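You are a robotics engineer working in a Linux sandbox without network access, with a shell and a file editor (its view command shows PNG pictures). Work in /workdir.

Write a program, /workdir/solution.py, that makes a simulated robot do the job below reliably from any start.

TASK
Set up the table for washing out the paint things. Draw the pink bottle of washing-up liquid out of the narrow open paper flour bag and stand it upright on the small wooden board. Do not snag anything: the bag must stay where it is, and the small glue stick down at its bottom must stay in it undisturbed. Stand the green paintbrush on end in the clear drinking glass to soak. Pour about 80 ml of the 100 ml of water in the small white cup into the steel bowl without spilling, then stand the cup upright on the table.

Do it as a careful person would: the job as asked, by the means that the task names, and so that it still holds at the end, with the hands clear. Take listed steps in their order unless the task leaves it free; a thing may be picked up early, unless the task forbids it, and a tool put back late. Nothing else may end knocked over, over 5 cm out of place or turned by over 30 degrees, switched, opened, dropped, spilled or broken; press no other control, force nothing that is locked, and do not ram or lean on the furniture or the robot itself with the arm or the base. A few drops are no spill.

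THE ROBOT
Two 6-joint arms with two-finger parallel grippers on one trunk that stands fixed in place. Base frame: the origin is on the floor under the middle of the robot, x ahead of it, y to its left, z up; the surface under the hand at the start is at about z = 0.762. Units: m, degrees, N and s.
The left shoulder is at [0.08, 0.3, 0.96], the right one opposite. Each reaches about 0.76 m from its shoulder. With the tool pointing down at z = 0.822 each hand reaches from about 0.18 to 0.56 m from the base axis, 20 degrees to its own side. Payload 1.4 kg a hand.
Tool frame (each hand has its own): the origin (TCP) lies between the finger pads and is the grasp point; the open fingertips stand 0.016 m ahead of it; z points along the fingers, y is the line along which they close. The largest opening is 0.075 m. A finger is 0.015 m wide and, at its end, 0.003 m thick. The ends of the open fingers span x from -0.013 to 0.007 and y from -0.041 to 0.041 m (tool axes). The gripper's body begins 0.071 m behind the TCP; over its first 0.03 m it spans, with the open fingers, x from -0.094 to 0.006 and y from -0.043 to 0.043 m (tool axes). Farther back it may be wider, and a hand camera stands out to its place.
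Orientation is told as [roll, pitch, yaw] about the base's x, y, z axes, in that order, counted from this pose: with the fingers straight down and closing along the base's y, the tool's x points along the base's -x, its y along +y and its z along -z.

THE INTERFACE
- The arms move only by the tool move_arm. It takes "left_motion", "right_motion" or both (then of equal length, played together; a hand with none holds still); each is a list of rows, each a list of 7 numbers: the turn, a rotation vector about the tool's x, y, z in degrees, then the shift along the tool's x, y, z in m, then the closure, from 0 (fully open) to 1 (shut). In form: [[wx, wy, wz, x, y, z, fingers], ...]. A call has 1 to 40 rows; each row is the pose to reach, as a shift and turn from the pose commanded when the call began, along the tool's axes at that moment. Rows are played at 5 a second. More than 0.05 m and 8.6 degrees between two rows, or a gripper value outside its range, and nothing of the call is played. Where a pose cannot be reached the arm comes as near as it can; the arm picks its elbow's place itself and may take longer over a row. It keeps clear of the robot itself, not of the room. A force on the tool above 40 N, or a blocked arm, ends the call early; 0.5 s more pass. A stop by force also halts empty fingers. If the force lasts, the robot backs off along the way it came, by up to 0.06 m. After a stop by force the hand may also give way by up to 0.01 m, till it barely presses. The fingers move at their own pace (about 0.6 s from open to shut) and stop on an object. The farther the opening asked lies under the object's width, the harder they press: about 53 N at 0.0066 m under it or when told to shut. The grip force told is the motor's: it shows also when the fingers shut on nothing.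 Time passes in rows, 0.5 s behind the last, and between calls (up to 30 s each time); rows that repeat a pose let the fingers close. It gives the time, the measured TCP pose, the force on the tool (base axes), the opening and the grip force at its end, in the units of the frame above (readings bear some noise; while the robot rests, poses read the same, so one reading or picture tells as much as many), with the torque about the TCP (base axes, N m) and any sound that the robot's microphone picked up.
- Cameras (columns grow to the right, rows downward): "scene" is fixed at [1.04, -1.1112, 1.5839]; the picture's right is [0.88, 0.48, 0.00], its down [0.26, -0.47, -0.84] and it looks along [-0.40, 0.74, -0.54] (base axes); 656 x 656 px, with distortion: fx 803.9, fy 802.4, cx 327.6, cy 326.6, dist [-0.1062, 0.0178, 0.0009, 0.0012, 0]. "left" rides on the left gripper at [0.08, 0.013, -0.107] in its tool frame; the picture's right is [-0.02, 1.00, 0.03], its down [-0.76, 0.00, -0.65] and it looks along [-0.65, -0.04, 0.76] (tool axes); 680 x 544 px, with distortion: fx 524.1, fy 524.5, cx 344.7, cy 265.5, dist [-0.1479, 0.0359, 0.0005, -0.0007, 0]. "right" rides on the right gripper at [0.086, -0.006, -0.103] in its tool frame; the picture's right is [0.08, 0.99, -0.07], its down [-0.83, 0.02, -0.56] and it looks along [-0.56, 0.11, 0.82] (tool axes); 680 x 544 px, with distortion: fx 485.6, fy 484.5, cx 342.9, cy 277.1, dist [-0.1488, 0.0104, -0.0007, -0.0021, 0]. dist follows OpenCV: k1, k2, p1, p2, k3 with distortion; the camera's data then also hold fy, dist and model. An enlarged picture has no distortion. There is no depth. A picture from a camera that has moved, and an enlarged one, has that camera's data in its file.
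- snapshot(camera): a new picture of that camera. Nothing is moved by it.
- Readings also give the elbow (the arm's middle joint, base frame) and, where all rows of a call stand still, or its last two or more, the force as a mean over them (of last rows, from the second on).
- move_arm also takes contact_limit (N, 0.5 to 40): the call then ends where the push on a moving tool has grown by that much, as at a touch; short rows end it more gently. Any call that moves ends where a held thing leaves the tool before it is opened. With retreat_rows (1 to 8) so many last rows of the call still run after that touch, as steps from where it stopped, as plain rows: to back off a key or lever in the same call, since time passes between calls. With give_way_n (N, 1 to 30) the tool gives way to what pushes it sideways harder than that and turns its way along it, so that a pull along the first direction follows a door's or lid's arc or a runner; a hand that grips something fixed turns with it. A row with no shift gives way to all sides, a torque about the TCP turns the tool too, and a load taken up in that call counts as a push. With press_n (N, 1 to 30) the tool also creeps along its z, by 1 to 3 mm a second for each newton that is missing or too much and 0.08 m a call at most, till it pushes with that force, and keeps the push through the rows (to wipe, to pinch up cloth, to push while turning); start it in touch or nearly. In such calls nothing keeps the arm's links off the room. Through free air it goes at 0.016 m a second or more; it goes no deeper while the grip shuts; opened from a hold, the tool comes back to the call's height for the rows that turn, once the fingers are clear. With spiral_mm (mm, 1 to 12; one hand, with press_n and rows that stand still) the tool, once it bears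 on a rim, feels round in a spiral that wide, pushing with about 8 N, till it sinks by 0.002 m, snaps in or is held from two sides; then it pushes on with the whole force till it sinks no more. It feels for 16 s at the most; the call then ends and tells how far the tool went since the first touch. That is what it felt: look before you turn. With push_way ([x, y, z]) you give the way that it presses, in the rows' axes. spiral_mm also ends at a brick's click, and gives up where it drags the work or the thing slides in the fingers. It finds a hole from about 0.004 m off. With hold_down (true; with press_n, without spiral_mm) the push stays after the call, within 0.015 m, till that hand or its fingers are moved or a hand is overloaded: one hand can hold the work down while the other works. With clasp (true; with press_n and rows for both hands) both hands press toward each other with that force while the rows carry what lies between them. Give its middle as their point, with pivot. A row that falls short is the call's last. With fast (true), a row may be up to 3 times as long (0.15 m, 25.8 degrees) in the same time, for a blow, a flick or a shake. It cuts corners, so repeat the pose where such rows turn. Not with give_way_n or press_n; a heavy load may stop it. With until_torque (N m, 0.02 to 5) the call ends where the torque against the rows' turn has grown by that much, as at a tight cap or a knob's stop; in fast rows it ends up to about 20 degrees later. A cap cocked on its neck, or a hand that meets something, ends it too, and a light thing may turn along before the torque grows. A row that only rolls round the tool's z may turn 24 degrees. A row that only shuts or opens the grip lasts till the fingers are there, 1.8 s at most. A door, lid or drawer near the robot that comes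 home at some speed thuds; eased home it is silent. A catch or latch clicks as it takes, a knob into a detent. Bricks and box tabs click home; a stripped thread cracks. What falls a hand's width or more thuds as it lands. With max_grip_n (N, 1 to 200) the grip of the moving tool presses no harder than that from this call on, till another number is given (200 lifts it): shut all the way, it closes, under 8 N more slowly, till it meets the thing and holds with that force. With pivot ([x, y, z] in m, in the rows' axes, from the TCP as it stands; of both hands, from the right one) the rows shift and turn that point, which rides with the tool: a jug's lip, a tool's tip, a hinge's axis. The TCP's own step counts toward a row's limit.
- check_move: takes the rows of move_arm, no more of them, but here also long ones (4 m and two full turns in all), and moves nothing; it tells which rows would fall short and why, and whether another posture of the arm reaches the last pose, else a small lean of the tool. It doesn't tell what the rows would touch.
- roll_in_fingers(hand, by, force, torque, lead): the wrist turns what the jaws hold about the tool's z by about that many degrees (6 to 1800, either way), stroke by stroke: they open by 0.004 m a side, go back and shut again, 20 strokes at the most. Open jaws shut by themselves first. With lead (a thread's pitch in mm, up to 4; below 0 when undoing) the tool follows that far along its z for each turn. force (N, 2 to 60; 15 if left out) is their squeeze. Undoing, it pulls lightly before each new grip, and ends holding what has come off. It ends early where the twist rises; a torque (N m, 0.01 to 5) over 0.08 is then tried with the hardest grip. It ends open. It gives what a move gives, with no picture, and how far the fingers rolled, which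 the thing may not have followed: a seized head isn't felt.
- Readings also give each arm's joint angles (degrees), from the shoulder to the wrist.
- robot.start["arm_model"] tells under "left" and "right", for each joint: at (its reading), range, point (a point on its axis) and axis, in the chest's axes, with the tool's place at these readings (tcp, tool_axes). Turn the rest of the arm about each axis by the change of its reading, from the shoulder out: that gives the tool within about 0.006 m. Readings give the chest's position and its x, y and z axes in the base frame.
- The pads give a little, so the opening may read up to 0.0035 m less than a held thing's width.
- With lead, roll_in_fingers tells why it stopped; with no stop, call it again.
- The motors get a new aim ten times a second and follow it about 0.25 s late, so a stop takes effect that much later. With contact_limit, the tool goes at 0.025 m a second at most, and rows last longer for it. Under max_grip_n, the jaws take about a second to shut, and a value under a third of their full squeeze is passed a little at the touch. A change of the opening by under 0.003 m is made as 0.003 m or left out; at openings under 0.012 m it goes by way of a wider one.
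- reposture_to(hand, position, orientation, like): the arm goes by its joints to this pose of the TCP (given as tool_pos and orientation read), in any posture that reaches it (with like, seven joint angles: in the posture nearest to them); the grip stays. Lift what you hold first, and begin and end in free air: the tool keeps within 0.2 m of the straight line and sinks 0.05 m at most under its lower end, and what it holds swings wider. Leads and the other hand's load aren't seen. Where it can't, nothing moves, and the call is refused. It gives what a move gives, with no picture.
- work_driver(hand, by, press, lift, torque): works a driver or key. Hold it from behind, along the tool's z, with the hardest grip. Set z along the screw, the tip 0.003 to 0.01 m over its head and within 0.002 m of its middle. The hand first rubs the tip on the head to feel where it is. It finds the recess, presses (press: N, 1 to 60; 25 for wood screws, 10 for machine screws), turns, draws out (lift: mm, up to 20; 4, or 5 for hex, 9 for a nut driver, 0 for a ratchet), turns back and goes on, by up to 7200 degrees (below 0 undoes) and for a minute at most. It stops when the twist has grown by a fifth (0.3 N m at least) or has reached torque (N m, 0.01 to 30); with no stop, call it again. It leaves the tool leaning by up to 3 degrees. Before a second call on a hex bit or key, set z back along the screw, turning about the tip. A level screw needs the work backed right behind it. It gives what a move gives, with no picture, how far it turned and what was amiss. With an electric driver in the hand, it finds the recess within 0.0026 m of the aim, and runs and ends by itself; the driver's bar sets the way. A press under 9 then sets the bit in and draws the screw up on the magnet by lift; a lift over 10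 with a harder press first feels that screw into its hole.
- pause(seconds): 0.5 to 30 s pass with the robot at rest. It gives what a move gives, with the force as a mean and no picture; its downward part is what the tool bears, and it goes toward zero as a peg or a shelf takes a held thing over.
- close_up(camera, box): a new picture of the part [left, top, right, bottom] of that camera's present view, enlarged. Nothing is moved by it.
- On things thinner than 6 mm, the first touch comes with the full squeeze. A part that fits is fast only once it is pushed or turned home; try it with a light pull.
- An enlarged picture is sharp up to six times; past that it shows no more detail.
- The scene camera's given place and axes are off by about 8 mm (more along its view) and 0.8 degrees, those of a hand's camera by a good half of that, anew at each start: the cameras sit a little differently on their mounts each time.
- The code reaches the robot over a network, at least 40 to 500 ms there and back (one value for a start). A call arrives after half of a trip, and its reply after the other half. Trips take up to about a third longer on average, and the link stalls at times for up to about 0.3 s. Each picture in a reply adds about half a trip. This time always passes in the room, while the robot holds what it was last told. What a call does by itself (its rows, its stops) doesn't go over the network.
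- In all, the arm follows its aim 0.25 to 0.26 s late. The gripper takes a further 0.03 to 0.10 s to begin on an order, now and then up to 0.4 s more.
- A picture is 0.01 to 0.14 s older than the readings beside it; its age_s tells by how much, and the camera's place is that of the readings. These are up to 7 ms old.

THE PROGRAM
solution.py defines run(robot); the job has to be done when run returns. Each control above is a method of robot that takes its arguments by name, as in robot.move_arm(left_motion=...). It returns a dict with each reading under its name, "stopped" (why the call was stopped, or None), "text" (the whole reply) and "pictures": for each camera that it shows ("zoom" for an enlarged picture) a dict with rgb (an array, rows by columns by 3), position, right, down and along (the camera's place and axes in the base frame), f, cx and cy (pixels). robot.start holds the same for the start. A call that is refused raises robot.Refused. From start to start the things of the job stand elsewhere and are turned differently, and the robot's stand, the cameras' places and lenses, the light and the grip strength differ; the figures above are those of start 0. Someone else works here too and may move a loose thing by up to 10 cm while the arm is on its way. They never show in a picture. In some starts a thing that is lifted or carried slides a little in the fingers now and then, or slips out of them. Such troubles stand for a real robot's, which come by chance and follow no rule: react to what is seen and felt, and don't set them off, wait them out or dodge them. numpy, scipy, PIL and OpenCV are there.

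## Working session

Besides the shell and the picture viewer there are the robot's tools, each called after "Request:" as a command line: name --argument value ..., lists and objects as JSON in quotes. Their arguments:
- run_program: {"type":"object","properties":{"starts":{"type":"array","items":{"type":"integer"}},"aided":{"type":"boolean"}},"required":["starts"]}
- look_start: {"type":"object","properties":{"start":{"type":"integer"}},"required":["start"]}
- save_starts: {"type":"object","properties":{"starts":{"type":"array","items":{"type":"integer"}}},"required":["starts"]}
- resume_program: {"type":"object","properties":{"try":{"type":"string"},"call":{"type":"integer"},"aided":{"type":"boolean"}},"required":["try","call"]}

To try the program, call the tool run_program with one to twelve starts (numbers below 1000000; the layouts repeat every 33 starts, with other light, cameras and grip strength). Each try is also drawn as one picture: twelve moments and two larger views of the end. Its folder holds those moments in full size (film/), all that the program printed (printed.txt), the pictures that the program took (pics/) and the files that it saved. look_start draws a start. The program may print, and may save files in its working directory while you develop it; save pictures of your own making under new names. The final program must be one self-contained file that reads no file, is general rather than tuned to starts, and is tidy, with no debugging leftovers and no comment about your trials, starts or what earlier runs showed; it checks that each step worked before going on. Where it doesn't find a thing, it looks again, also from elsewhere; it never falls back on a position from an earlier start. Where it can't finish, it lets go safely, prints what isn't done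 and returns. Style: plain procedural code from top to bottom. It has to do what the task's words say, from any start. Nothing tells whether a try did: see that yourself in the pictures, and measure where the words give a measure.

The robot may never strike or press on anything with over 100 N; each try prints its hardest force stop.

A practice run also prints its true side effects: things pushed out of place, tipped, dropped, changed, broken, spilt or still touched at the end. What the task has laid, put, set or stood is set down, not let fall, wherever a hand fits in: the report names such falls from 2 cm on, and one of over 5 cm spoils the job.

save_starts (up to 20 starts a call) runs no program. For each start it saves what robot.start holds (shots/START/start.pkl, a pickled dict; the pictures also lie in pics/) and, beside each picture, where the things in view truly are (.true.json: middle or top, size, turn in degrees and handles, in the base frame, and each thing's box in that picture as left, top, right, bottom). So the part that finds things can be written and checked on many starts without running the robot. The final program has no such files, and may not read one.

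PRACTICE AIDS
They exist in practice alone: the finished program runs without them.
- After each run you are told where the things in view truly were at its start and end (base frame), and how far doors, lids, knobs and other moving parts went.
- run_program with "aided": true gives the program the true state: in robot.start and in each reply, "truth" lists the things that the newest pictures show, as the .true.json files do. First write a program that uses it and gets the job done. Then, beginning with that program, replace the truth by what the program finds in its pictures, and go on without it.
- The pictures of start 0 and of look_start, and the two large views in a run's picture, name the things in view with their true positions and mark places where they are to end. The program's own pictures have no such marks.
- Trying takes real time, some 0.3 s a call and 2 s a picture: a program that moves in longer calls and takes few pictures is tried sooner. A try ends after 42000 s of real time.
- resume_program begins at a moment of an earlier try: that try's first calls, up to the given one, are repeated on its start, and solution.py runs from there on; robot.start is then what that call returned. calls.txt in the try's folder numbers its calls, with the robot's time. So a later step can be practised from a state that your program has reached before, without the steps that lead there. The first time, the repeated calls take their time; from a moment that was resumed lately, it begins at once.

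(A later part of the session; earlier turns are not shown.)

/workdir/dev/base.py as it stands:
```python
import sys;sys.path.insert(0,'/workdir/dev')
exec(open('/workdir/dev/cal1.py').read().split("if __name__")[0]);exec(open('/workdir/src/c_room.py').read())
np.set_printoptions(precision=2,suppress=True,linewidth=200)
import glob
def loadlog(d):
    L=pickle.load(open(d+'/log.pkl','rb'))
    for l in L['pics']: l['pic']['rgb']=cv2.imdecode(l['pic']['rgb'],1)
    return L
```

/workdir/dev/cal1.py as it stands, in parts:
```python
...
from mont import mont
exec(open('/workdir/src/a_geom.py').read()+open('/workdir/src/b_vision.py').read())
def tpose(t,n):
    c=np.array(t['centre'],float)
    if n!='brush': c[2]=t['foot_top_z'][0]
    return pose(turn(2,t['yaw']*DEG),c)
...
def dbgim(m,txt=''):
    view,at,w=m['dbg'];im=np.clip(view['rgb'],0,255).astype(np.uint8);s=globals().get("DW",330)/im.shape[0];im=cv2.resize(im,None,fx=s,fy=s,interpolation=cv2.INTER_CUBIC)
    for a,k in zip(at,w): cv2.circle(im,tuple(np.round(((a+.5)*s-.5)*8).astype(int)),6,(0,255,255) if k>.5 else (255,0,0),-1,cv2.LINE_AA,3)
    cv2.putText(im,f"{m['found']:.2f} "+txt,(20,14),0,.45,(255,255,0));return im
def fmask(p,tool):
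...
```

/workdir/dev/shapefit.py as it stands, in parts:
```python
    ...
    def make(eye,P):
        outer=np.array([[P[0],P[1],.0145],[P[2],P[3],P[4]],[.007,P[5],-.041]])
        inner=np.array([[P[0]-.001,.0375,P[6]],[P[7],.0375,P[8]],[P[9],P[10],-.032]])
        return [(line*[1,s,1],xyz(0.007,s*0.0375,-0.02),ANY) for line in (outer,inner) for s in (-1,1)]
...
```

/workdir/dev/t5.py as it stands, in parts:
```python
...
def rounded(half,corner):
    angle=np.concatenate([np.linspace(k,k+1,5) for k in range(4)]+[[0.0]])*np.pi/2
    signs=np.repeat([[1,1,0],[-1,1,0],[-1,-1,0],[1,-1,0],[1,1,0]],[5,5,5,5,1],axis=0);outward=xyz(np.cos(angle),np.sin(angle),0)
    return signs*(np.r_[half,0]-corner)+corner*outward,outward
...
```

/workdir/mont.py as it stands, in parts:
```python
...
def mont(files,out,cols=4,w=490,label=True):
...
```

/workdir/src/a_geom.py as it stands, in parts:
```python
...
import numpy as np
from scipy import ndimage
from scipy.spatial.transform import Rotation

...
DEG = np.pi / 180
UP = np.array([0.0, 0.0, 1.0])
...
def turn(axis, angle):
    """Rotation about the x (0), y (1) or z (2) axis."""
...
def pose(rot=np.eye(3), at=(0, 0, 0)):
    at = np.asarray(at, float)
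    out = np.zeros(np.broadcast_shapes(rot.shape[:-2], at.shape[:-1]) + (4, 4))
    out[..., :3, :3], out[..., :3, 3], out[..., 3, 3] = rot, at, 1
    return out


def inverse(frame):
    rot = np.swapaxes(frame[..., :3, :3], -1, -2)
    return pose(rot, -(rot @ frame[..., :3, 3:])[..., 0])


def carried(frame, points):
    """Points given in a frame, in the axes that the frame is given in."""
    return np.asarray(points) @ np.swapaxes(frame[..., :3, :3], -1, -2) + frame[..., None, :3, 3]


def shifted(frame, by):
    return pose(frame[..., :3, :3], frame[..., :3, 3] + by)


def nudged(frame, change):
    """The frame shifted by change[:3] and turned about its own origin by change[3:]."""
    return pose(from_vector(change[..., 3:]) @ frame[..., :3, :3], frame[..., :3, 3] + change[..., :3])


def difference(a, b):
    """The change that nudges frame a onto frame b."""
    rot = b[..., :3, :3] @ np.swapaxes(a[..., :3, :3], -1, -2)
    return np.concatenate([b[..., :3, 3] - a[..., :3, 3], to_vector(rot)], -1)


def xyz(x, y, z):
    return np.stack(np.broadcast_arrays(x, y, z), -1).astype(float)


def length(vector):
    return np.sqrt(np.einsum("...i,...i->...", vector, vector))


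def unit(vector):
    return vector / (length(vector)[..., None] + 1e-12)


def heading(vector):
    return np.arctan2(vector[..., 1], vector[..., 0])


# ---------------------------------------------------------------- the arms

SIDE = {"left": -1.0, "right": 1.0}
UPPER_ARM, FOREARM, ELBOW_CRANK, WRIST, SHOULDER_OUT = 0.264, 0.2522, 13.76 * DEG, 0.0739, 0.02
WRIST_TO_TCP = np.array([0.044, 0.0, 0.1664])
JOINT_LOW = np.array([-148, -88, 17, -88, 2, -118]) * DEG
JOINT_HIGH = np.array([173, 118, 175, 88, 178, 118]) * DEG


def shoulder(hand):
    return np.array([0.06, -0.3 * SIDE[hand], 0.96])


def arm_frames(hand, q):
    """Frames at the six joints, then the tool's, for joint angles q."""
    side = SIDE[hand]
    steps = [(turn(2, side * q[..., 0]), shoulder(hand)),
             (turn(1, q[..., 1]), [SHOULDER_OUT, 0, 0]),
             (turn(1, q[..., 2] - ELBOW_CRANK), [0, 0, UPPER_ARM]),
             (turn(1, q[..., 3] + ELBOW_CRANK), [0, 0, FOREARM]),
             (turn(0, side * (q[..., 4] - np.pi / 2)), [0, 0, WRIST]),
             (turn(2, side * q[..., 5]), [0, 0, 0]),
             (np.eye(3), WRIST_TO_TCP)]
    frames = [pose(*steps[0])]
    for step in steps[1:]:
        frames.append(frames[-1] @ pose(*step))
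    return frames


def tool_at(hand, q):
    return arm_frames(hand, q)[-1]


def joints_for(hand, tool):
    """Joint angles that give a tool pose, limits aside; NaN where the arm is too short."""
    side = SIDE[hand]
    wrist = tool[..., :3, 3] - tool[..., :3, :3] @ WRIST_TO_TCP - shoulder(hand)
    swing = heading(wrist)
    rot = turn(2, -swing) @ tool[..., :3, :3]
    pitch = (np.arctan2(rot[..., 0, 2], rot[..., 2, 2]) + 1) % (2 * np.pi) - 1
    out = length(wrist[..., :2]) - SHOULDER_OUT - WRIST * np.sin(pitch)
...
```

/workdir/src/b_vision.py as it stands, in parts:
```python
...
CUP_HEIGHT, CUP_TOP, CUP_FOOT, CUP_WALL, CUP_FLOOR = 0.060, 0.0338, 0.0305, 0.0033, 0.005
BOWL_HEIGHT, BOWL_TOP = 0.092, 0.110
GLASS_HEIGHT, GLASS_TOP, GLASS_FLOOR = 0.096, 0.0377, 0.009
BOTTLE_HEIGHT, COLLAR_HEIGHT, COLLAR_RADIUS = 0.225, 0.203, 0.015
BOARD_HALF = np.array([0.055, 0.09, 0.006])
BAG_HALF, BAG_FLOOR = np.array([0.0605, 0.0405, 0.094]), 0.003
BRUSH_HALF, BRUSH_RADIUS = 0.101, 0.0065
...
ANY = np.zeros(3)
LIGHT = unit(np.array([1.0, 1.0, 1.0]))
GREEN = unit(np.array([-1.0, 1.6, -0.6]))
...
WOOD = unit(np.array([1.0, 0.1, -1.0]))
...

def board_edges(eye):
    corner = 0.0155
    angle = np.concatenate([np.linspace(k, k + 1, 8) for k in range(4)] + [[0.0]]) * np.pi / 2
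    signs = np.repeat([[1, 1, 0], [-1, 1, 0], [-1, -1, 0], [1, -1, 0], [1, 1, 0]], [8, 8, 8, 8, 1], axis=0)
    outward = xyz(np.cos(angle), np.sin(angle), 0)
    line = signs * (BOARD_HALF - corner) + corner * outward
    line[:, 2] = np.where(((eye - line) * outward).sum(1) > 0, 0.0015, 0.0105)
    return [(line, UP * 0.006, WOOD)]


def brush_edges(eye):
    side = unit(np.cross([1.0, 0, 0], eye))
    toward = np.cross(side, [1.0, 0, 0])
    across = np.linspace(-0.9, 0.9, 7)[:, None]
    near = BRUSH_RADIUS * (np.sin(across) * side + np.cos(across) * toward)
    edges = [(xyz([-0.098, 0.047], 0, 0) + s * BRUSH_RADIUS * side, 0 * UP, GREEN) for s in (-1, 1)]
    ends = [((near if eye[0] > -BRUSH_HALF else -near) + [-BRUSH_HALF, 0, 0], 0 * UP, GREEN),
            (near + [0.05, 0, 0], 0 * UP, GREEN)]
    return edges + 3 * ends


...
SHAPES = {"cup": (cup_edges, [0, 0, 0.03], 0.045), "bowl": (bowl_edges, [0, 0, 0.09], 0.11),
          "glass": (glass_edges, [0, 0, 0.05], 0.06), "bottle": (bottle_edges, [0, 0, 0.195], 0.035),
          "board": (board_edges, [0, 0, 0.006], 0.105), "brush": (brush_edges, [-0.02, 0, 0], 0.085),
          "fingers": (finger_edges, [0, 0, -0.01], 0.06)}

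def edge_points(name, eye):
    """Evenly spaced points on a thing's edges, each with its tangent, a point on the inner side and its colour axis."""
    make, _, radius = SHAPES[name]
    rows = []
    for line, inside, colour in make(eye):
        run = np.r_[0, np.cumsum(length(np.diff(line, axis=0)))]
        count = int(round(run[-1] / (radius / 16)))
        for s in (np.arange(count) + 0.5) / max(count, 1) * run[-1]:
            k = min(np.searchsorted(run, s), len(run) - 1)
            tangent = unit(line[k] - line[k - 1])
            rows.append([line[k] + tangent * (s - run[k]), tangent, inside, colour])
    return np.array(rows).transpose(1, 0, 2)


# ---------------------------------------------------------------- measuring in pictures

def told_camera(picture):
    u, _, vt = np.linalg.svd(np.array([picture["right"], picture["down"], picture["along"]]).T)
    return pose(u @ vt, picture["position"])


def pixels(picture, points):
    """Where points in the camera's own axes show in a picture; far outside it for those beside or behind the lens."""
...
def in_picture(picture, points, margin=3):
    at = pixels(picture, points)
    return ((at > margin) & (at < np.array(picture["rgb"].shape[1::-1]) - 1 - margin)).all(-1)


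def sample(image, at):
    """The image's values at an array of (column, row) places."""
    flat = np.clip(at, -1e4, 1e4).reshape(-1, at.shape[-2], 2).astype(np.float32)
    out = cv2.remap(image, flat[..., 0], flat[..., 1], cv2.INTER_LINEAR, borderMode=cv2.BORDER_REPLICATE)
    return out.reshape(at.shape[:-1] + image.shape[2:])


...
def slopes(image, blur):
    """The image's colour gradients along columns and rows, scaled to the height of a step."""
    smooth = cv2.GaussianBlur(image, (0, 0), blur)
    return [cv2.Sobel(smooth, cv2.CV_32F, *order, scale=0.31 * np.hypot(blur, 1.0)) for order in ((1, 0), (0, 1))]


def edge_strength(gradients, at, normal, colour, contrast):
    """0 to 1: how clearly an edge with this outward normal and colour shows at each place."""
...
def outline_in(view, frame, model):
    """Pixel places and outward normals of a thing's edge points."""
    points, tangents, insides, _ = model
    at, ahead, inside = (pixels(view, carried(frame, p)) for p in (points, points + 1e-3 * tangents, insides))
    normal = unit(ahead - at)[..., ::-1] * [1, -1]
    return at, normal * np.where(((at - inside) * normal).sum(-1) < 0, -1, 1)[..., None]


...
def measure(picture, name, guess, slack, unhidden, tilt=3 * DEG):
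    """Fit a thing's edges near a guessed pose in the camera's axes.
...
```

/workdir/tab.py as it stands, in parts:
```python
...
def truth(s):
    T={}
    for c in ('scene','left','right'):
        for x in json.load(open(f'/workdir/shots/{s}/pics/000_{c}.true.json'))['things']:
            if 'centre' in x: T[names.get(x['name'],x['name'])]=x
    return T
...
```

View /workdir/v/m.jpg

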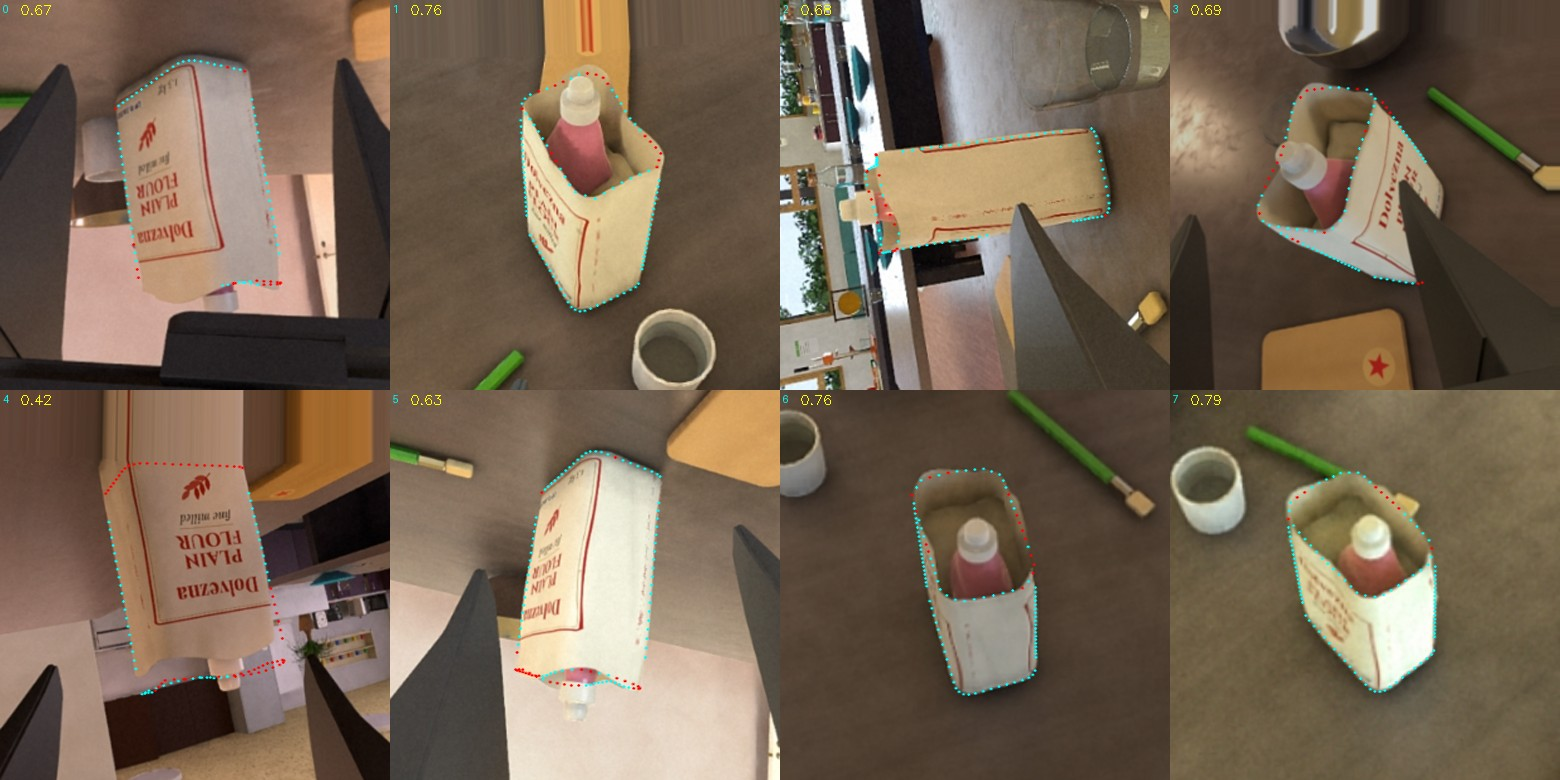

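```bash
cd /workdir && mkdir -p old && cp -r src old/src0 && sed -i 's#/workdir/src/#/workdir/old/src0/#g' dev/cal1.py dev/base.py && python3 - <<'E'
s=open('src/a_geom.py').read()
head=s.split("# ---------------------------------------------------------------- the arms")[0]
arms='''# ---------------------------------------------------------------- the arms

UPPER_ARM, FOREARM, ELBOW_CRANK, WRIST, SHOULDER_OUT = 0.264, 0.2522, 13.76 * DEG, 0.0739, 0.02
WRIST_TO_TCP = np.array([0.044, 0.0, 0.1664])
SHOULDER_LEAN = -0.89 * DEG
JOINT_LOW = np.array([-148, -88, 17, -88, 2, -118]) * DEG
JOINT_HIGH = np.array([173, 118, 175, 88, 178, 118]) * DEG
WIDEST_GAP = 0.075

# The motors' stiffness (N m a radian) and friction, and how the joints give and rattle beyond what the motors read.
STIFFNESS = np.array([80.0, 80, 80, 10, 10, 10])
FRICTION = np.array([0.25, 0.7, 0.6, 0.3, 0.25, 0.35]) * DEG
GIVE = np.array([0, 0.05, 0.02, 0.33, 0.29, 0.3]) * DEG
PLAY = np.array([0.11, 0.11, 0.11, 0.13, 0.17, 0.0]) * DEG
OWN_WEIGHT = np.array([0, 21.0, 15.5, 12.0, 8.0, 8.0])


def arm_frames(arm, q):
    """Frames at the six joints, then the tool's, for joint angles q."""
    side = arm["side"]
    steps = [(turn(2, side * q[..., 0]), [0, 0, 0]),
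             (turn(1, q[..., 1]), [SHOULDER_OUT, 0, 0]),
             (turn(1, q[..., 2] - ELBOW_CRANK), [0, 0, UPPER_ARM]),
             (turn(1, q[..., 3] + ELBOW_CRANK), [0, 0, FOREARM]),
             (turn(0, side * (q[..., 4] - np.pi / 2)), [0, 0, WRIST]),
             (turn(2, side * q[..., 5]), [0, 0, 0]),
             (np.eye(3), WRIST_TO_TCP)]
    frames = [arm["base"]]
    for step in steps:
        frames.append(frames[-1] @ pose(*step))
    return frames[1:]


def tool_at(arm, q):
    return arm_frames(arm, q)[-1]


def joints_for(arm, tool):
    """Joint angles that give a tool pose, limits aside; NaN where the arm is too short."""
    side, tool = arm["side"], inverse(arm["base"]) @ tool
    wrist = tool[..., :3, 3] - tool[..., :3, :3] @ WRIST_TO_TCP
    swing = heading(wrist)
    rot = turn(2, -swing) @ tool[..., :3, :3]
    pitch = (np.arctan2(rot[..., 0, 2], rot[..., 2, 2]) + 1) % (2 * np.pi) - 1
    out = length(wrist[..., :2]) - SHOULDER_OUT - WRIST * np.sin(pitch)
    up = wrist[..., 2] - WRIST * np.cos(pitch)
    cosine = (out ** 2 + up ** 2 - UPPER_ARM ** 2 - FOREARM ** 2) / (2 * UPPER_ARM * FOREARM)
    bend = np.arccos(np.where(abs(cosine) <= 1, cosine, np.nan))
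    lean = np.arctan2(out, up) - np.arctan2(FOREARM * np.sin(bend), UPPER_ARM + FOREARM * np.cos(bend))
    elbow = bend + ELBOW_CRANK
    return np.stack([side * swing, lean, elbow, pitch - lean - elbow,
                     np.pi / 2 - side * np.arcsin(np.clip(rot[..., 1, 2], -1, 1)),
                     side * np.arctan2(rot[..., 1, 0], rot[..., 1, 1])], -1)


def joint_room(arm, q):
    """The least angle left to any joint limit; negative where the posture can't be had."""
    low, high = JOINT_LOW + np.maximum(arm["offsets"], 0), JOINT_HIGH + np.minimum(arm["offsets"], 0)
    return np.nan_to_num(np.minimum(q - low, high - q).min(-1), nan=-1.0)


def levers(arm, q, point):
    """Torque on each joint from one newton of weight hanging at a point of the tool."""
    frames = arm_frames(arm, q)
    at = carried(frames[-1], [point])[..., 0, :]
    signs = [arm["side"], 1, 1, 1, arm["side"], arm["side"]]
    return np.stack([-sign * np.cross(frame[..., :3, axis], at - frame[..., :3, 3])[..., 2]
                     for frame, axis, sign in zip(frames, [2, 1, 1, 1, 0, 2], signs)], -1)


def bending(arm, q, way, weight):
    """By how much the joints lie beyond their motors, under the arm's weight and a load."""
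    torque = OWN_WEIGHT * levers(arm, q, [-0.033, 0, -0.095]) + np.asarray(weight)[..., None] * levers(arm, q, arm["hook"])
    rattle = np.where(np.arange(6) == 0, -way, np.tanh(torque / 0.1))
    return GIVE * torque + PLAY * rattle


def pointing(azimuth, pitch):
    """Tool axes with the fingers pitched below the horizontal, closing level, and the hand camera underneath."""
    return turn(2, azimuth) @ turn(1, np.pi / 2 + pitch)
'''
open('src/a_geom.py','w').write(head.replace("from scipy import ndimage\n","")+arms)

s=open('src/b_vision.py').read()
a=s.index("def board_edges");b=s.index("def brush_edges")
s=s[:a]+'''def rounded(half_x, half_y, corner):
    """A rectangle with round corners, as a closed line and its outward directions."""
    angle = np.concatenate([np.linspace(k, k + 1, 6) for k in range(4)] + [[0.0]]) * np.pi / 2
    signs = np.repeat([[1, 1, 0], [-1, 1, 0], [-1, -1, 0], [1, -1, 0], [1, 1, 0]], [6, 6, 6, 6, 1], axis=0)
    outward = xyz(np.cos(angle), np.sin(angle), 0)
    return signs * xyz(half_x - corner, half_y - corner, 0) + corner * outward, outward


def board_edges(eye):
    line, outward = rounded(BOARD_HALF[0], BOARD_HALF[1], 0.0155)
    line[:, 2] = np.where(((eye - line) * outward).sum(1) > 0, 0.0015, 0.0105)
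    return [(line, UP * 0.006, WOOD)]


def bag_edges(eye):
    ring, outward = rounded(0.058, 0.037, 0.012)
    bearing = heading((ring - eye) @ turn(2, heading(-eye)))
    facing = ((eye - ring) * outward).sum(1) > 0
    lines = [ring[k] + xyz(0, 0, [0.025, 0.165]) for k in (bearing.argmin(), bearing.argmax()) if facing.any()]
    lines += [ring[k:k + 2] + 0.005 * UP for k in np.flatnonzero(facing[:-1] & facing[1:])]
    return [(line, UP * 0.1, ANY) for line in lines + [ring + 0.1815 * UP]]


'''+s[b:]
s=s.replace('''          "fingers": (finger_edges''','''          "bag": (bag_edges, [0, 0, 0.1], 0.115), "fingers": (finger_edges''')
s=s.replace("xyz([-0.098, 0.047], 0, 0)","xyz([-0.097, 0.046], 0, 0)").replace("+ [-BRUSH_HALF, 0, 0], 0 * UP","+ [-0.1, 0, 0], 0 * UP").replace("near + [0.05, 0, 0]","near + [0.049, 0, 0]")
s=s.replace("BOWL_HEIGHT, BOWL_TOP = 0.092, 0.110","BOWL_HEIGHT, BOWL_TOP = 0.092, 0.1095")
s=s.replace('''    rows = []
    for line, inside, colour in make(eye):
        run = np.r_[0, np.cumsum(length(np.diff(line, axis=0)))]
        count = int(round(run[-1] / (radius / 16)))
        for s in (np.arange(count) + 0.5) / max(count, 1) * run[-1]:
            k = min(np.searchsorted(run, s), len(run) - 1)
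            tangent = unit(line[k] - line[k - 1])
            rows.append([line[k] + tangent * (s - run[k]), tangent, inside, colour])
    return np.array(rows).transpose(1, 0, 2)''','''    parts = []
    for line, inside, colour in make(eye):
        run = np.r_[0, np.cumsum(length(np.diff(line, axis=0)))]
        count = int(round(run[-1] / (radius / 16)))
        at = (np.arange(count) + 0.5) / max(count, 1) * run[-1]
        k = np.searchsorted(run, at)
        tangent = unit(line[k] - line[k - 1])
        parts.append(np.broadcast_arrays(line[k] + tangent * (at - run[k])[:, None], tangent, inside, colour))
    return np.concatenate(parts, 1)''')
open('src/b_vision.py','w').write(s)
E
cat > src/c_know.py <<'E'


# ---------------------------------------------------------------- what is known

# All that isn't known exactly (the cameras' seats, the joints' offsets, the table's height, the things' sizes and
# poses) is one vector of unknowns, w["x"]. Each sighting of a thing adds equations; all are solved together.
THINGS = ("bag", "bowl", "board", "bottle", "cup", "brush", "glass")
ABOUT_TABLE_HEIGHT = 0.762
STANDING = np.array([0.05, 0.05, 0.0003, 0.002, 0.002, 0.5])
GOOD_FIT = 0.55


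def add_unknowns(w, spreads):
    """Add unknowns that are expected to be zero, give or take these spreads, and return their places in the vector."""
    first = len(w["x"])
    w["x"], w["spread"] = np.r_[w["x"], np.zeros(len(spreads))], np.r_[w["spread"], spreads]
    return np.arange(first, len(w["x"]))


def new_world(robot):
    w = {"robot": robot, "dice": np.random.default_rng(1), "x": np.zeros(0), "spread": np.zeros(0), "sightings": [],
         "things": {}, "arms": {}, "lenses": {name: dict(picture, camera=name) for name, picture in robot.start["pictures"].items()}}
    w["table_slot"] = add_unknowns(w, [0.008])
    w["scene_slot"] = add_unknowns(w, [0.009] * 3 + [0.7 * DEG] * 3)
    w["size_slots"] = {name: add_unknowns(w, [0.012]) for name in SHAPES}
    for name, side in (("left", -1.0), ("right", 1.0)):
        w["arms"][name] = {
            "name": name, "side": side, "shoulder": np.array([0.06, -0.3 * side, 0.96]),
            "closure": 0.0, "weight": 0.0, "hook": np.zeros(3), "way": np.zeros(6), "drag": np.array([-FRICTION, FRICTION]),
            "joint_slot": add_unknowns(w, np.array([0.5, 0.3, 0.3, 1.8, 1.8, 2.5]) * DEG),
            "base_slot": add_unknowns(w, [0.005, 0.004, 0.003]),
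            "camera_slot": add_unknowns(w, [0.0045] * 3 + [0.35 * DEG] * 3)}
    take_readings(w, robot.start)
    for name, arm in w["arms"].items():
        arm["seat"] = inverse(arm["told"]) @ told_camera(w["lenses"][name])
        fit = measure(w["lenses"][name], "fingers", inverse(arm["seat"]), 0.014, lambda points: True, tilt=0.5 * DEG)
        if fit and fit["found"] > 0.4:
            add_sighting(w, w["lenses"][name], "fingers", fit)
        arm["order"], arm["goal"] = arm["read"], arm["q"]
    return w


def take_readings(w, reply):
    for name, arm in w["arms"].items():
        rot = Rotation.from_euler("xyz", reply[name + "_orientation"], degrees=True).as_matrix() @ turn(1, np.pi)
        arm["told"] = pose(rot, reply[name + "_tool_pos"])
        arm["read"] = np.delete(reply[name + "_joint angles"], 2) * DEG
        arm["gap"] = reply[name + "_finger_gap"]
    refresh_arms(w)


def refresh_arms(w):
    """Work out the arms' true postures from their readings."""
    for arm in w["arms"].values():
        arm["base"] = pose(turn(1, SHOULDER_LEAN), arm["shoulder"] + w["x"][arm["base_slot"]])
        arm["offsets"] = w["x"][arm["joint_slot"]]
        arm["q"] = arm["read"] + arm["offsets"] + bending(arm, arm["read"], arm["way"], arm["weight"])


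def table_height(w):
    return ABOUT_TABLE_HEIGHT + w["x"][w["table_slot"][0]]


def other_arm(w, arm):
    return w["arms"]["left" if arm["name"] == "right" else "right"]


def tool_pose(w, arm, x):
    change = x - w["x"]
    return shifted(tool_at(arm, arm["q"] + change[..., arm["joint_slot"]]), change[..., arm["base_slot"]])


def camera_seat(w, arm):
    return nudged(arm["seat"], w["x"][arm["camera_slot"]])


def camera_pose(w, picture, x):
    """Where the camera truly was for a picture that has just been taken."""
    if picture["camera"] == "scene":
        return nudged(told_camera(picture), x[..., w["scene_slot"]])
    arm = w["arms"][picture["camera"]]
    return tool_pose(w, arm, x) @ nudged(inverse(arm["told"]) @ told_camera(picture), x[..., arm["camera_slot"]])


def thing_pose(w, name, x=None):
    x, thing = w["x"] if x is None else x, w["things"][name]
    frame = nudged(thing["pose"], x[..., thing["slot"]])
    if thing["holder"]:
        return tool_pose(w, w["arms"][thing["holder"]], x) @ frame
    return shifted(frame, (ABOUT_TABLE_HEIGHT + x[..., w["table_slot"]]) * UP)


def resting_height(w, name, at):
    """How far over the table a thing's frame lies when it rests at this place."""
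    floor = 0.0
    for under, half, height in (("bag", BAG_HALF, BAG_FLOOR), ("board", BOARD_HALF, 2 * BOARD_HALF[2])):
        if name == "bottle" and under in w["things"]:
            floor = np.where((abs(carried(inverse(thing_pose(w, under)), at)) < half)[..., :2].all(-1), height, floor)
    return floor + (BRUSH_RADIUS if name == "brush" else 0.0) + 0 * at[..., 2]


def note_standing(w, name, frame, spreads=STANDING):
    """From now on the thing rests about here."""
    at = xyz(frame[0, 3], frame[1, 3], resting_height(w, name, frame[None, :3, 3])[0])
    w["things"][name] = {"pose": pose(turn(2, heading(frame[:3, 0])), at), "slot": add_unknowns(w, spreads), "holder": None}


def note_held(w, arm, name, held, spreads):
    """From now on the thing rides with the tool, about at this pose in its frame."""
    w["things"][name] = {"pose": held, "slot": add_unknowns(w, spreads), "holder": arm["name"]}


def load_of(w, arm):
    """The name of what a hand holds and its pose in the tool's frame; None for an empty hand."""
    for name, thing in w["things"].items():
        if thing["holder"] == arm["name"]:
            return name, nudged(thing["pose"], w["x"][thing["slot"]])
    return None


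def solve(w):
    """Find the unknowns that fit all sightings best; those that disagree with the rest count little."""
    for _ in range(3):
        matrix, pull = np.diag(w["spread"] ** -2.0), np.zeros(len(w["x"]))
        for seen in w["sightings"]:
            matrix[np.ix_(seen["slots"], seen["slots"])] += seen["trust"] * seen["rows"].T @ seen["rows"]
            pull[seen["slots"]] += seen["trust"] * seen["rows"].T @ seen["values"]
        w["x"] = np.linalg.solve(matrix, pull)
        w["misfit"] = ((w["x"] / w["spread"]) ** 2).sum()
        for seen in w["sightings"]:
            misfit = ((seen["rows"] @ w["x"][seen["slots"]] - seen["values"]) ** 2).sum()
            seen["trust"] = 1 / (1 + misfit / 12)
            w["misfit"] += 12 * np.log1p(misfit / 12)
    refresh_arms(w)


def expected_view(w, picture, name, x):
    """The pose that a thing's middle should be measured at in a picture's axes. One that is larger seems nearer."""
    frame = tool_pose(w, w["arms"][picture["camera"]], x) if name == "fingers" else thing_pose(w, name, x)
    view = inverse(camera_pose(w, picture, x)) @ frame @ pose(at=SHAPES[name][1])
    return shifted(view, -view[..., :3, 3] * x[..., w["size_slots"][name]])


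def add_sighting(w, picture, name, fit):
    """Take a measured pose into what is known, unless it doesn't go with the rest."""
    measured = fit["pose"] @ pose(at=SHAPES[name][1])
    blur = {"bag": 0.003, "bowl": 0.001}.get(name, 0.0005) + (picture["camera"] != "scene") * 0.0015 * length(measured[:3, 3])
    noise = np.linalg.inv(4 * fit["information"] + 1e-3 * np.eye(6)) + np.diag(np.repeat([blur, DEG], 3) ** 2)
    whiten = np.linalg.inv(np.linalg.cholesky((noise + noise.T) / 2))
    solve(w)
    earlier, misfit = w["sightings"], w["misfit"]
    for _ in range(2):
        expected = expected_view(w, picture, name, w["x"])
        rows = whiten @ difference(expected, expected_view(w, picture, name, w["x"] + 1e-5 * np.eye(len(w["x"])))).T / 1e-5
        slots = np.flatnonzero(abs(rows).max(0) > 1e-3)
        values = whiten @ difference(expected, measured) + rows @ w["x"]
        w["sightings"] = earlier + [{"slots": slots, "rows": rows[:, slots], "values": values, "trust": 1.0}]
        solve(w)
    fit["misfit"] = w["misfit"] - misfit  #DBG
    if w["misfit"] < misfit + 16:
        return True
    w["sightings"] = earlier
    solve(w)
    return False
E
rm src/c_room.py; cat > src/d_room.py <<'E'


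# ---------------------------------------------------------------- what may be run into, and what hides things

PLATFORM = (pose(at=[0.04, 0, 0.845]), np.array([0.118, 0.452, 0.028]))
MAST = (pose(at=[-0.03, 0, 0.87]), 0.035, 1.0)
BOWL_WALL = np.array([[0.0, 0.0], [0.05, 0.0], [0.09, 0.04], [BOWL_TOP, BOWL_HEIGHT]])

# Balls (x, y, z, radius) that cover the upper arm, the forearm and the wrist, by the number of the link's frame.
LINK_BALLS = {
    1: [[0, 0, 0.09, 0.036], [0, 0, 0.15, 0.036], [0, 0, 0.21, 0.036]],
    2: [[-0.02, 0, 0.01, 0.06], [-0.04, 0, 0.07, 0.04], [-0.03, 0, 0.12, 0.036], [-0.015, 0, 0.18, 0.036]],
    3: [[0, -0.015, 0, 0.04], [0, 0.015, 0, 0.04], [-0.04, 0, 0.035, 0.034], [-0.07, 0, 0.074, 0.04]]}


def hand_balls(w, arm, gap):
    """Balls that cover the gripper and its camera, in the tool's frame."""
    finger = [[0.005, 0.001, 0.014, 0.002], [-0.009, 0.001, 0.014, 0.002], [0.004, 0.002, 0.0, 0.003],
              [0.003, 0.003, -0.014, 0.004], [-0.024, 0.003, -0.012, 0.004], [0.001, 0.006, -0.03, 0.007],
              [-0.036, 0.006, -0.034, 0.007], [-0.001, 0.009, -0.046, 0.01], [-0.001, 0.009, -0.063, 0.011],
              [-0.03, 0.008, -0.058, 0.013], [-0.058, 0.008, -0.058, 0.012], [-0.086, 0.007, -0.063, 0.01]]
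    balls = [[x, s * (gap / 2 + y), z, r] for x, y, z, r in finger for s in (-1, 1)]
    balls += [[x, y, -0.074, 0.014] for x in (-0.005, -0.044, -0.082) for y in (-0.032, 0, 0.032)]
    balls += [[-0.044, 0, z, 0.034] for z in (-0.105, -0.135, -0.165)] + [[-0.08, 0, -0.098, 0.02]]
    camera = carried(camera_seat(w, arm), [[0, 0, -0.016]])[0]
    balls += [[*(camera + t * ([-0.015, 0, -0.13] - camera)), 0.009] for t in (0.3, 0.55, 0.8)]
    return np.array(balls + [[*camera, 0.019]])


def thing_balls(name):
    """Balls that cover a thing which is carried, in its own frame."""
    if name == "brush":
        return np.array([[x, 0, 0, 0.008] for x in np.linspace(-0.094, 0.094, 11)])
    if name == "bottle":
        return np.array([[x, 0, z, 0.027] for x in (-0.014, 0.014) for z in (0.025, 0.06, 0.1, 0.14)])
    return np.array([[(r - 0.003) * np.cos(a), (r - 0.003) * np.sin(a), z, 0.004] for a in np.arange(10) * np.pi / 5
                     for r, z in ((CUP_FOOT, 0.003), (0.032, CUP_HEIGHT / 2), (CUP_TOP, CUP_HEIGHT - 0.003))])


def arm_balls(w, arm, q, load=None, gap=None):
    """Middles and radii of the balls that cover an arm and its load, for one posture or a stack of them."""
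    frames = arm_frames(arm, q)
    parts = [(frames[k], np.array(balls)) for k, balls in LINK_BALLS.items()]
    parts.append((frames[-1], hand_balls(w, arm, gap or arm["gap"])))
    if load:
        parts.append((frames[-1] @ load[1], thing_balls(load[0])))
    return (np.concatenate([carried(frame, balls[:, :3]) for frame, balls in parts], -2),
            np.concatenate([balls[:, 3] for _, balls in parts]))


def line_distance(points, a, b):
    along = np.clip(((points - a) * (b - a)).sum(-1) / ((b - a) ** 2).sum(-1), 0, 1)
    return length(points - a - along[..., None] * (b - a))


def box_distance(points, frame, half):
    over = abs((points - frame[:3, 3]) @ frame[:3, :3]) - half
    return length(np.maximum(over, 0)) + np.minimum(over.max(-1), 0)


def drum_distance(points, frame, radius, height):
    local = (points - frame[:3, 3]) @ frame[:3, :3]
    out, up = length(local[..., :2]) - radius, abs(local[..., 2] - height / 2) - height / 2
    return np.hypot(np.maximum(out, 0), np.maximum(up, 0)) + np.minimum(np.maximum(out, up), 0)


def thing_distance(points, name, frame):
    if name == "bowl":
        local = points - frame[:3, 3]
        flat = np.stack([length(local[..., :2]), local[..., 2]], -1)
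        return np.min([line_distance(flat, a, b) for a, b in zip(BOWL_WALL, BOWL_WALL[1:])], 0)
    if name == "bottle":
        return np.minimum(drum_distance(points, frame, 0.038, 0.16), drum_distance(points, frame, 0.016, BOTTLE_HEIGHT))
    if name in ("cup", "glass"):
        return drum_distance(points, frame, *((CUP_TOP, CUP_HEIGHT) if name == "cup" else (GLASS_TOP, GLASS_HEIGHT)))
    if name == "brush":
        return box_distance(points, frame, [BRUSH_HALF, 0.008, 0.008])
    half = BOARD_HALF if name == "board" else BAG_HALF
    return box_distance(points, shifted(frame, UP * half[2]), half)


def room_distance(w, points, skip=()):
    """Distance from points to the nearest thing on the table or fixed part of the robot."""
    gaps = [box_distance(points, *PLATFORM), drum_distance(points, *MAST)]
    gaps += [thing_distance(points, name, thing_pose(w, name)) for name, thing in w["things"].items()
             if name not in skip and not thing["holder"]]
    return np.min(gaps, 0)


def clearance(w, arm, q, skip=(), load=None, gap=None):
    """Free room around an arm and its load (name, pose in the tool). The table's level is well known, so it counts less."""
    points, radii = arm_balls(w, arm, np.nan_to_num(q), load, gap)
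    free = np.minimum(room_distance(w, points, skip), points[..., 2] - table_height(w) + 0.014)
    other = other_arm(w, arm)
    frames = arm_frames(other, other["q"])
    corners = [frame[:3, 3] for frame in frames[1:5] + [frames[-1], frames[-1] @ other["seat"]]]
    for a, b in zip(corners, corners[1:]):
        free = np.minimum(free, line_distance(points, a, b) - 0.09)
    elbow = arm_frames(arm, np.nan_to_num(q))[2][..., None, :3, 3]
    own = line_distance(points, arm["shoulder"] - 0.05 * UP, elbow) - 0.055
    free = np.where(np.arange(len(radii)) < len(LINK_BALLS[1] + LINK_BALLS[2]), free, np.minimum(free, own))
    return np.where(joint_room(arm, q) > -3 * DEG, (free - radii).min(-1), -1.0)


def behind_gripper(eye, points, gap):
    """Whether the fingers or the gripper's body hide points from the hand's own camera; all in the tool's frame."""
    reach = np.minimum(np.linspace(0.04, 0.18, 22), length(points - eye)[..., None])
    x, y, z = np.moveaxis(eye + unit(points - eye)[..., None, :] * reach[..., None], -1, 0)
    back, out = 0.019 - z, abs(y) - gap / 2
    finger = (back > 0) & (x > -0.012 - 0.7 * back) & (out > -0.003) & (out < 0.006 + 0.27 * back)
    return ((x < 0.01) & (x > -0.1) & (finger | ((back > 0.076) & (abs(y) < 0.053)))).any(-1)


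def in_the_open(w, camera, eye, points, name):
    """Whether nothing known, the camera's own arm aside, stands between an eye and points of the named thing."""
    reach = np.minimum(0.022 * 1.13 ** np.arange(30), length(eye - points)[..., None])
    rays = points[..., None, :] + unit(eye - points)[..., None, :] * reach[..., None]
    slim = [name, "glass", "brush", "board"] + ["bottle"] * (name == "bag")
    free = room_distance(w, rays, slim).min(-1) > (-0.006 if name == "bottle" else 0.004)
    for arm in w["arms"].values():
        if arm["name"] != camera:
            load = load_of(w, arm)
            middles, radii = arm_balls(w, arm, arm["q"], load if load and load[0] not in slim else None)
            free &= (line_distance(middles, points[..., None, :], eye[..., None, :]) > radii).all(-1)
    return free
E
cat > src/e_look.py <<'E'


# ---------------------------------------------------------------- looking

def camera_now(w, camera):
    if camera == "scene":
        return camera_pose(w, w["lenses"]["scene"], w["x"])
    arm = w["arms"][camera]
    return tool_at(arm, arm["q"]) @ camera_seat(w, arm)


def visible(w, camera, points, name):
    """Whether a camera, where it now is, has a free line of sight to points of a thing."""
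    free = in_the_open(w, camera, camera_now(w, camera)[:3, 3], points, name)
    if camera != "scene":
        arm = w["arms"][camera]
        free &= ~behind_gripper(camera_seat(w, arm)[:3, 3], carried(inverse(tool_at(arm, arm["q"])), points), arm["gap"])
    return free


def share_in_sight(w, camera, name):
    frame, eye = thing_pose(w, name), camera_now(w, camera)
    points = carried(frame, edge_points(name, (inverse(frame) @ eye)[:3, 3])[0])
    return (in_picture(w["lenses"][camera], carried(inverse(eye), points)) & visible(w, camera, points, name)).mean()


def take_picture(w, camera, middle=None, radius=0.0):
    """A new picture; given a ball, one that is enlarged to it."""
    lens, box = w["lenses"][camera], None
    if middle is not None:
        centre = carried(inverse(camera_now(w, camera)), [middle])[0]
        size = np.array(lens["rgb"].shape[1::-1])
        half = max(radius * lens["f"] * length(centre) / max(centre[2], 0.01) ** 2, 45)
        if half < 0.36 * size.min():
            at = np.clip(pixels(lens, centre), half, size - 1 - half)
            box = [int(v) for v in np.r_[at - half, at + half]]
    reply = w["robot"].close_up(camera=camera, box=box) if box else w["robot"].snapshot(camera=camera)
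    log_pic(w, camera, reply)  #DBG
    return dict(reply["pictures"]["zoom" if box else camera], camera=camera)


def picture_of(w, camera, name, frame, slack):
    return take_picture(w, camera, carried(frame, [SHAPES[name][1]])[0], 1.2 * SHAPES[name][2] + slack)


def fit_in(w, picture, name, frame, slack, tilt=3 * DEG):
    """Measure a thing near a pose in the room; None unless it is clearly there."""
    eye = camera_pose(w, picture, w["x"])
    fit = measure(picture, name, inverse(eye) @ frame, slack,
                  lambda points: visible(w, picture["camera"], carried(eye, points), name), tilt)
    log_fit(w, picture, name, fit)  #DBG
    return fit if fit and fit["found"] > GOOD_FIT else None


def sight(w, picture, name, slack=0.02):
    """Measure a thing where it is believed to be. True if it is there."""
    fit = fit_in(w, picture, name, thing_pose(w, name), slack)
    return fit is not None and add_sighting(w, picture, name, fit)


def likely_places(w, picture, name, around=None):
    """Try a resting thing's outline all over the table, or around a point, and give the poses where it fits best."""
    _, middle, radius = SHAPES[name]
    eye = camera_pose(w, picture, w["x"])
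    step = 0.004 if radius < 0.1 else 0.009
    x, y = np.meshgrid(np.arange(-0.05, 1.0, step), np.arange(-1.05, 1.05, step))
    places = xyz(x.ravel(), y.ravel(), table_height(w))
    keep = length(abs(places[:, :2]) - [0.06, 0.3]) < 0.9 if around is None else length((places - around)[:, :2]) < 0.16
    places = places[keep & (box_distance(places + 0.08 * UP, *PLATFORM) > 0.03)]
    places[:, 2] += resting_height(w, name, places)
    centres = carried(inverse(eye), places + middle[2] * UP)
    keep = in_picture(picture, centres)
    places, centres = places[keep], centres[keep]
    if len(places) == 0:
        return []
    scale = picture["f"] / np.median(centres[:, 2])
    rgb = picture["rgb"].astype(np.float32)
    yaws = heading(eye[:3, 3] - places)[None]
    if name in ("bag", "board", "brush"):
        colour, size = {"bag": (LIGHT, 0.025), "board": (WOOD, 0.025), "brush": (GREEN, 0.004)}[name]
        tint = cv2.GaussianBlur(rgb @ colour, (0, 0), size * scale) - cv2.GaussianBlur(rgb @ colour, (0, 0), 2.5 * size * scale)
        places = places[np.argsort(-sample(tint, pixels(picture, centres)))[:1200 if name == "brush" else 5000]]
        yaws = np.arange(0, 2 * np.pi if name == "brush" else np.pi, 10 * step + 0.03)[:, None] + np.zeros(len(places))
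    frames = pose(turn(2, yaws), places).reshape(-1, 4, 4)
    scores = outline_scores(picture, name, inverse(eye) @ frames, slopes(rgb, max(0.45 * step * scale, 0.6)))
    order = np.argsort(-scores)[:600]
    frames = frames[order[visible(w, picture["camera"], frames[order, :3, 3] + UP * max(middle[2], 0.06), name)]]
    best = []
    while len(frames) and len(best) < 4:
        best.append(frames[0])
        frames = frames[length(frames[:, :3, 3] - frames[0, :3, 3]) > 0.6 * radius]
    return best


def outline_scores(picture, name, frames, gradients):
    """How well a thing's outline fits at each of many poses in the camera's axes; the poor ones are dropped early."""
    eyes = inverse(frames)[:, :3, 3]
    sectors = np.round(heading(eyes) / 0.5) + 20 * np.round(unit(eyes)[:, 2] / 0.25)
    groups = [np.flatnonzero(sectors == sector) for sector in np.unique(sectors)]
    models = [edge_points(name, eyes[group].mean(0)).astype(np.float32) for group in groups]
    scores, frames = np.ones(len(frames)), frames.astype(np.float32)
    for every, count in ((9, len(frames)), (3, 15000), (1, 3000)):
        least = np.sort(scores)[-min(count, len(scores))]
        scores[scores < least] = -1
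        for group, model in zip(groups, models):
            group = group[scores[group] >= least]
            if len(group):
                at, normal = outline_in(picture, frames[group], model[:, ::every])
                scores[group] = edge_strength(gradients, at, normal, model[3, ::every], 5 if name == "glass" else 15).mean(1)
    return scores


def bristles_first(w, picture, frame):
    """The brush's pose or the same handle the other way round, whichever has the pale bristles at its end."""
    both = np.array([frame, frame @ pose(turn(2, np.pi), [-0.051, 0, 0])])
    spots = xyz(np.linspace(0.056, 0.096, 14), np.array([0, -0.018, 0.018])[:, None], 0).reshape(-1, 3)
    at = pixels(picture, carried(inverse(camera_pose(w, picture, w["x"])) @ both, spots))
    on, left, right = sample(picture["rgb"].astype(np.float32), at).reshape(2, 3, -1, 3).swapaxes(0, 1)
    return both[np.minimum(length(on - left), length(on - right)).mean(1).argmax()]


def search(w, picture, name, around=None):
    """Look for a thing in a picture and make sure of it in an enlarged one. True if it was found."""
    for frame in likely_places(w, picture, name, around):
        near = picture_of(w, picture["camera"], name, frame, 0.05)
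        frame = bristles_first(w, near, frame) if name == "brush" else frame
        fit = fit_in(w, near, name, frame, 0.012)
        if fit is not None:
            before = dict(w["things"])
            note_standing(w, name, frame)
            if add_sighting(w, near, name, fit):
                return True
            w["things"] = before
    return False
E
python3 - <<'E'
s=open('/workdir/src/b_vision.py').read()
s=s.replace('''    flat = np.clip(at, -1e4, 1e4).reshape(-1, at.shape[-2], 2).astype(np.float32)
    out = cv2.remap(image, flat[..., 0], flat[..., 1], cv2.INTER_LINEAR, borderMode=cv2.BORDER_REPLICATE)
    return out.reshape(at.shape[:-1] + image.shape[2:])''','''    count = at.size // 2
    rows = np.zeros((count // 256 + 1, 256, 2), np.float32)
    rows.reshape(-1, 2)[:count] = np.clip(at, -1e4, 1e4).reshape(-1, 2)
    out = cv2.remap(image, rows, None, cv2.INTER_LINEAR, borderMode=cv2.BORDER_REPLICATE)
    return out.reshape((-1,) + image.shape[2:])[:count].reshape(at.shape[:-1] + image.shape[2:])''')
open('/workdir/src/b_vision.py','w').write(s)
E
mv src/e_move.py old/e_move0.py
cat > dev/pre.py <<'E'
import os;os.environ['OMP_NUM_THREADS']='1';os.environ['OPENBLAS_NUM_THREADS']='1'
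import sys,pickle,time,glob;sys.path.insert(0,'/workdir')
from tab import truth
from mont import mont
for _f in sorted(glob.glob('/workdir/src/*.py')): exec(compile(open(_f).read(),_f,'exec'))
np.set_printoptions(precision=2,suppress=True,linewidth=200)
FITS=[]
def log(*a): pass
def log_pic(*a): pass
def log_move(*a): pass
def log_fit(w,p,n,f):
    if f: FITS.append((n,f))
def tpose(t,n):
    c=np.array(t['centre'],float)
    if n!='brush': c[2]=t['foot_top_z'][0]
    return pose(turn(2,t['yaw']*DEG),c)
def dbgim(m,txt='',W=260):
    view,at,w=m['dbg'];im=np.clip(view['rgb'],0,255).astype(np.uint8);s=W/im.shape[0];im=cv2.resize(im,(W,W),interpolation=cv2.INTER_CUBIC)
    for a,k in zip(at,w): cv2.circle(im,tuple(np.round(((a+.5)*s-.5)*8).astype(int)),5,(0,255,255) if k>.5 else (255,0,0),-1,cv2.LINE_AA,3)
    cv2.putText(im,f"{m['found']:.2f} "+txt,(20,14),0,.45,(255,255,0));return im
class Still:
    def __init__(s,k): s.start=pickle.load(open(f'/workdir/shots/{k}/start.pkl','rb'))
    def snapshot(s,camera): return {'pictures':{camera:s.start['pictures'][camera]}}
    def close_up(s,camera,box): return {'pictures':{'zoom':s.start['pictures'][camera]}}
E
cat > dev/t6.py <<'E'
exec(open('/workdir/dev/pre.py').read())
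tt={n:0 for n in THINGS}
for s in map(int,sys.argv[1:]):
    T=truth(s);w=new_world(Still(s));p=take_picture(w,'scene');o=f'{s:2d} f{len(w["sightings"])}'
    w2=new_world(Still(s))
    for n in THINGS:
        if n in T: note_standing(w2,n,tpose(T[n],n))
    for n in THINGS:
        t=time.time();c=likely_places(w,p,n);tt[n]+=time.time()-t
        if n not in T: continue
        d=[length((f[:2,3]-T[n]['centre'][:2])) for f in c];r=[i for i,x in enumerate(d) if x<(.04 if n!='brush' else .08)]
        if not r or r[0]: o+=f' | {n} rank {r[0] if r else "-"} vis {share_in_sight(w2,"scene",n):.2f}'
        if r: note_standing(w,n,c[r[0]])
    print(o)
print(tt)
E
(python3 dev/t6.py $(seq 0 16) > v/a.txt 2>&1 & python3 dev/t6.py $(seq 17 32) > v/b.txt 2>&1; wait; cat v/a.txt v/b.txt)
```

```text
 0 f2 | bag rank 3 vis 0.90
 1 f2 | glass rank 1 vis 1.00
 2 f2 | glass rank 1 vis 1.00
 3 f2 | glass rank 1 vis 1.00
 4 f2 | glass rank 2 vis 1.00
 5 f2 | glass rank 1 vis 1.00
 6 f2 | board rank 1 vis 0.53 | glass rank 1 vis 0.91
 7 f2
 8 f2 | glass rank 1 vis 1.00
 9 f2
10 f2 | bag rank 1 vis 1.00 | board rank - vis 0.58 | bottle rank - vis 1.00 | brush rank 1 vis 1.00 | glass rank 2 vis 1.00
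11 f2 | board rank - vis 1.00 | bottle rank - vis 1.00
12 f2 | board rank - vis 0.41
13 f2 | bowl rank 1 vis 1.00 | glass rank 1 vis 1.00
14 f2 | glass rank - vis 0.63
15 f2
16 f2 | glass rank 1 vis 1.00
{'bag': 11.426696062088013, 'bowl': 3.5415384769439697, 'board': 9.171966314315796, 'bottle': 4.646504640579224, 'cup': 12.375048637390137, 'brush': 6.075438499450684, 'glass': 12.437333345413208}
17 f2 | glass rank - vis 0.97
18 f2 | bag rank 2 vis 1.00 | board rank - vis 0.77 | bottle rank - vis 1.00 | brush rank 1 vis 0.98 | glass rank - vis 1.00
19 f2 | glass rank 1 vis 1.00
20 f2 | board rank - vis 0.78 | bottle rank - vis 1.00 | glass rank 1 vis 1.00
21 f2
22 f2 | bag rank - vis 1.00 | bowl rank - vis 1.00 | board rank - vis 1.00 | bottle rank - vis 1.00 | cup rank 1 vis 1.00 | glass rank - vis 1.00
23 f2
24 f2 | board rank - vis 0.48 | glass rank - vis 1.00
25 f2 | brush rank - vis 0.12 | glass rank - vis 0.43
26 f2 | glass rank 1 vis 1.00
27 f2 | glass rank - vis 0.19
28 f2 | board rank 2 vis 0.55 | glass rank 2 vis 0.98
29 f2 | glass rank 2 vis 1.00
30 f2 | glass rank 1 vis 1.00
31 f2 | glass rank - vis 0.57
32 f2 | glass rank 1 vis 1.00
{'bag': 10.691704511642456, 'bowl': 3.336160659790039, 'board': 8.754903316497803, 'bottle': 4.187246084213257, 'cup': 11.58648943901062, 'brush': 5.91879415512085, 'glass': 11.600553750991821}
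```

```bash
cd /workdir && cat > dev/t7.py <<'E'
exec(open('/workdir/dev/pre.py').read())
ims=[];C=dict(bag=(255,255,255),bowl=(0,0,255),board=(255,128,0),bottle=(255,0,255),cup=(255,0,0),brush=(0,255,0),glass=(0,255,255))
for s in map(int,sys.argv[1:]):
    T=truth(s);w=new_world(Still(s));p=take_picture(w,'scene');im=p['rgb'].copy()
    for n in THINGS:
        for i,f in enumerate(likely_places(w,p,n)):
            a=pixels(p,carried(inverse(told_camera(p))@f,[SHAPES[n][1]]))[0].astype(int);cv2.circle(im,tuple(a),2,C[n],-1);cv2.putText(im,n[:3]+str(i),tuple(a+[3,0]),0,.4,C[n])
    ims.append(im)
mont(ims,'v/m.jpg',3,600)
E
python3 dev/t7.py 10 11 18 20 22 24
```

```text
(no output)
```

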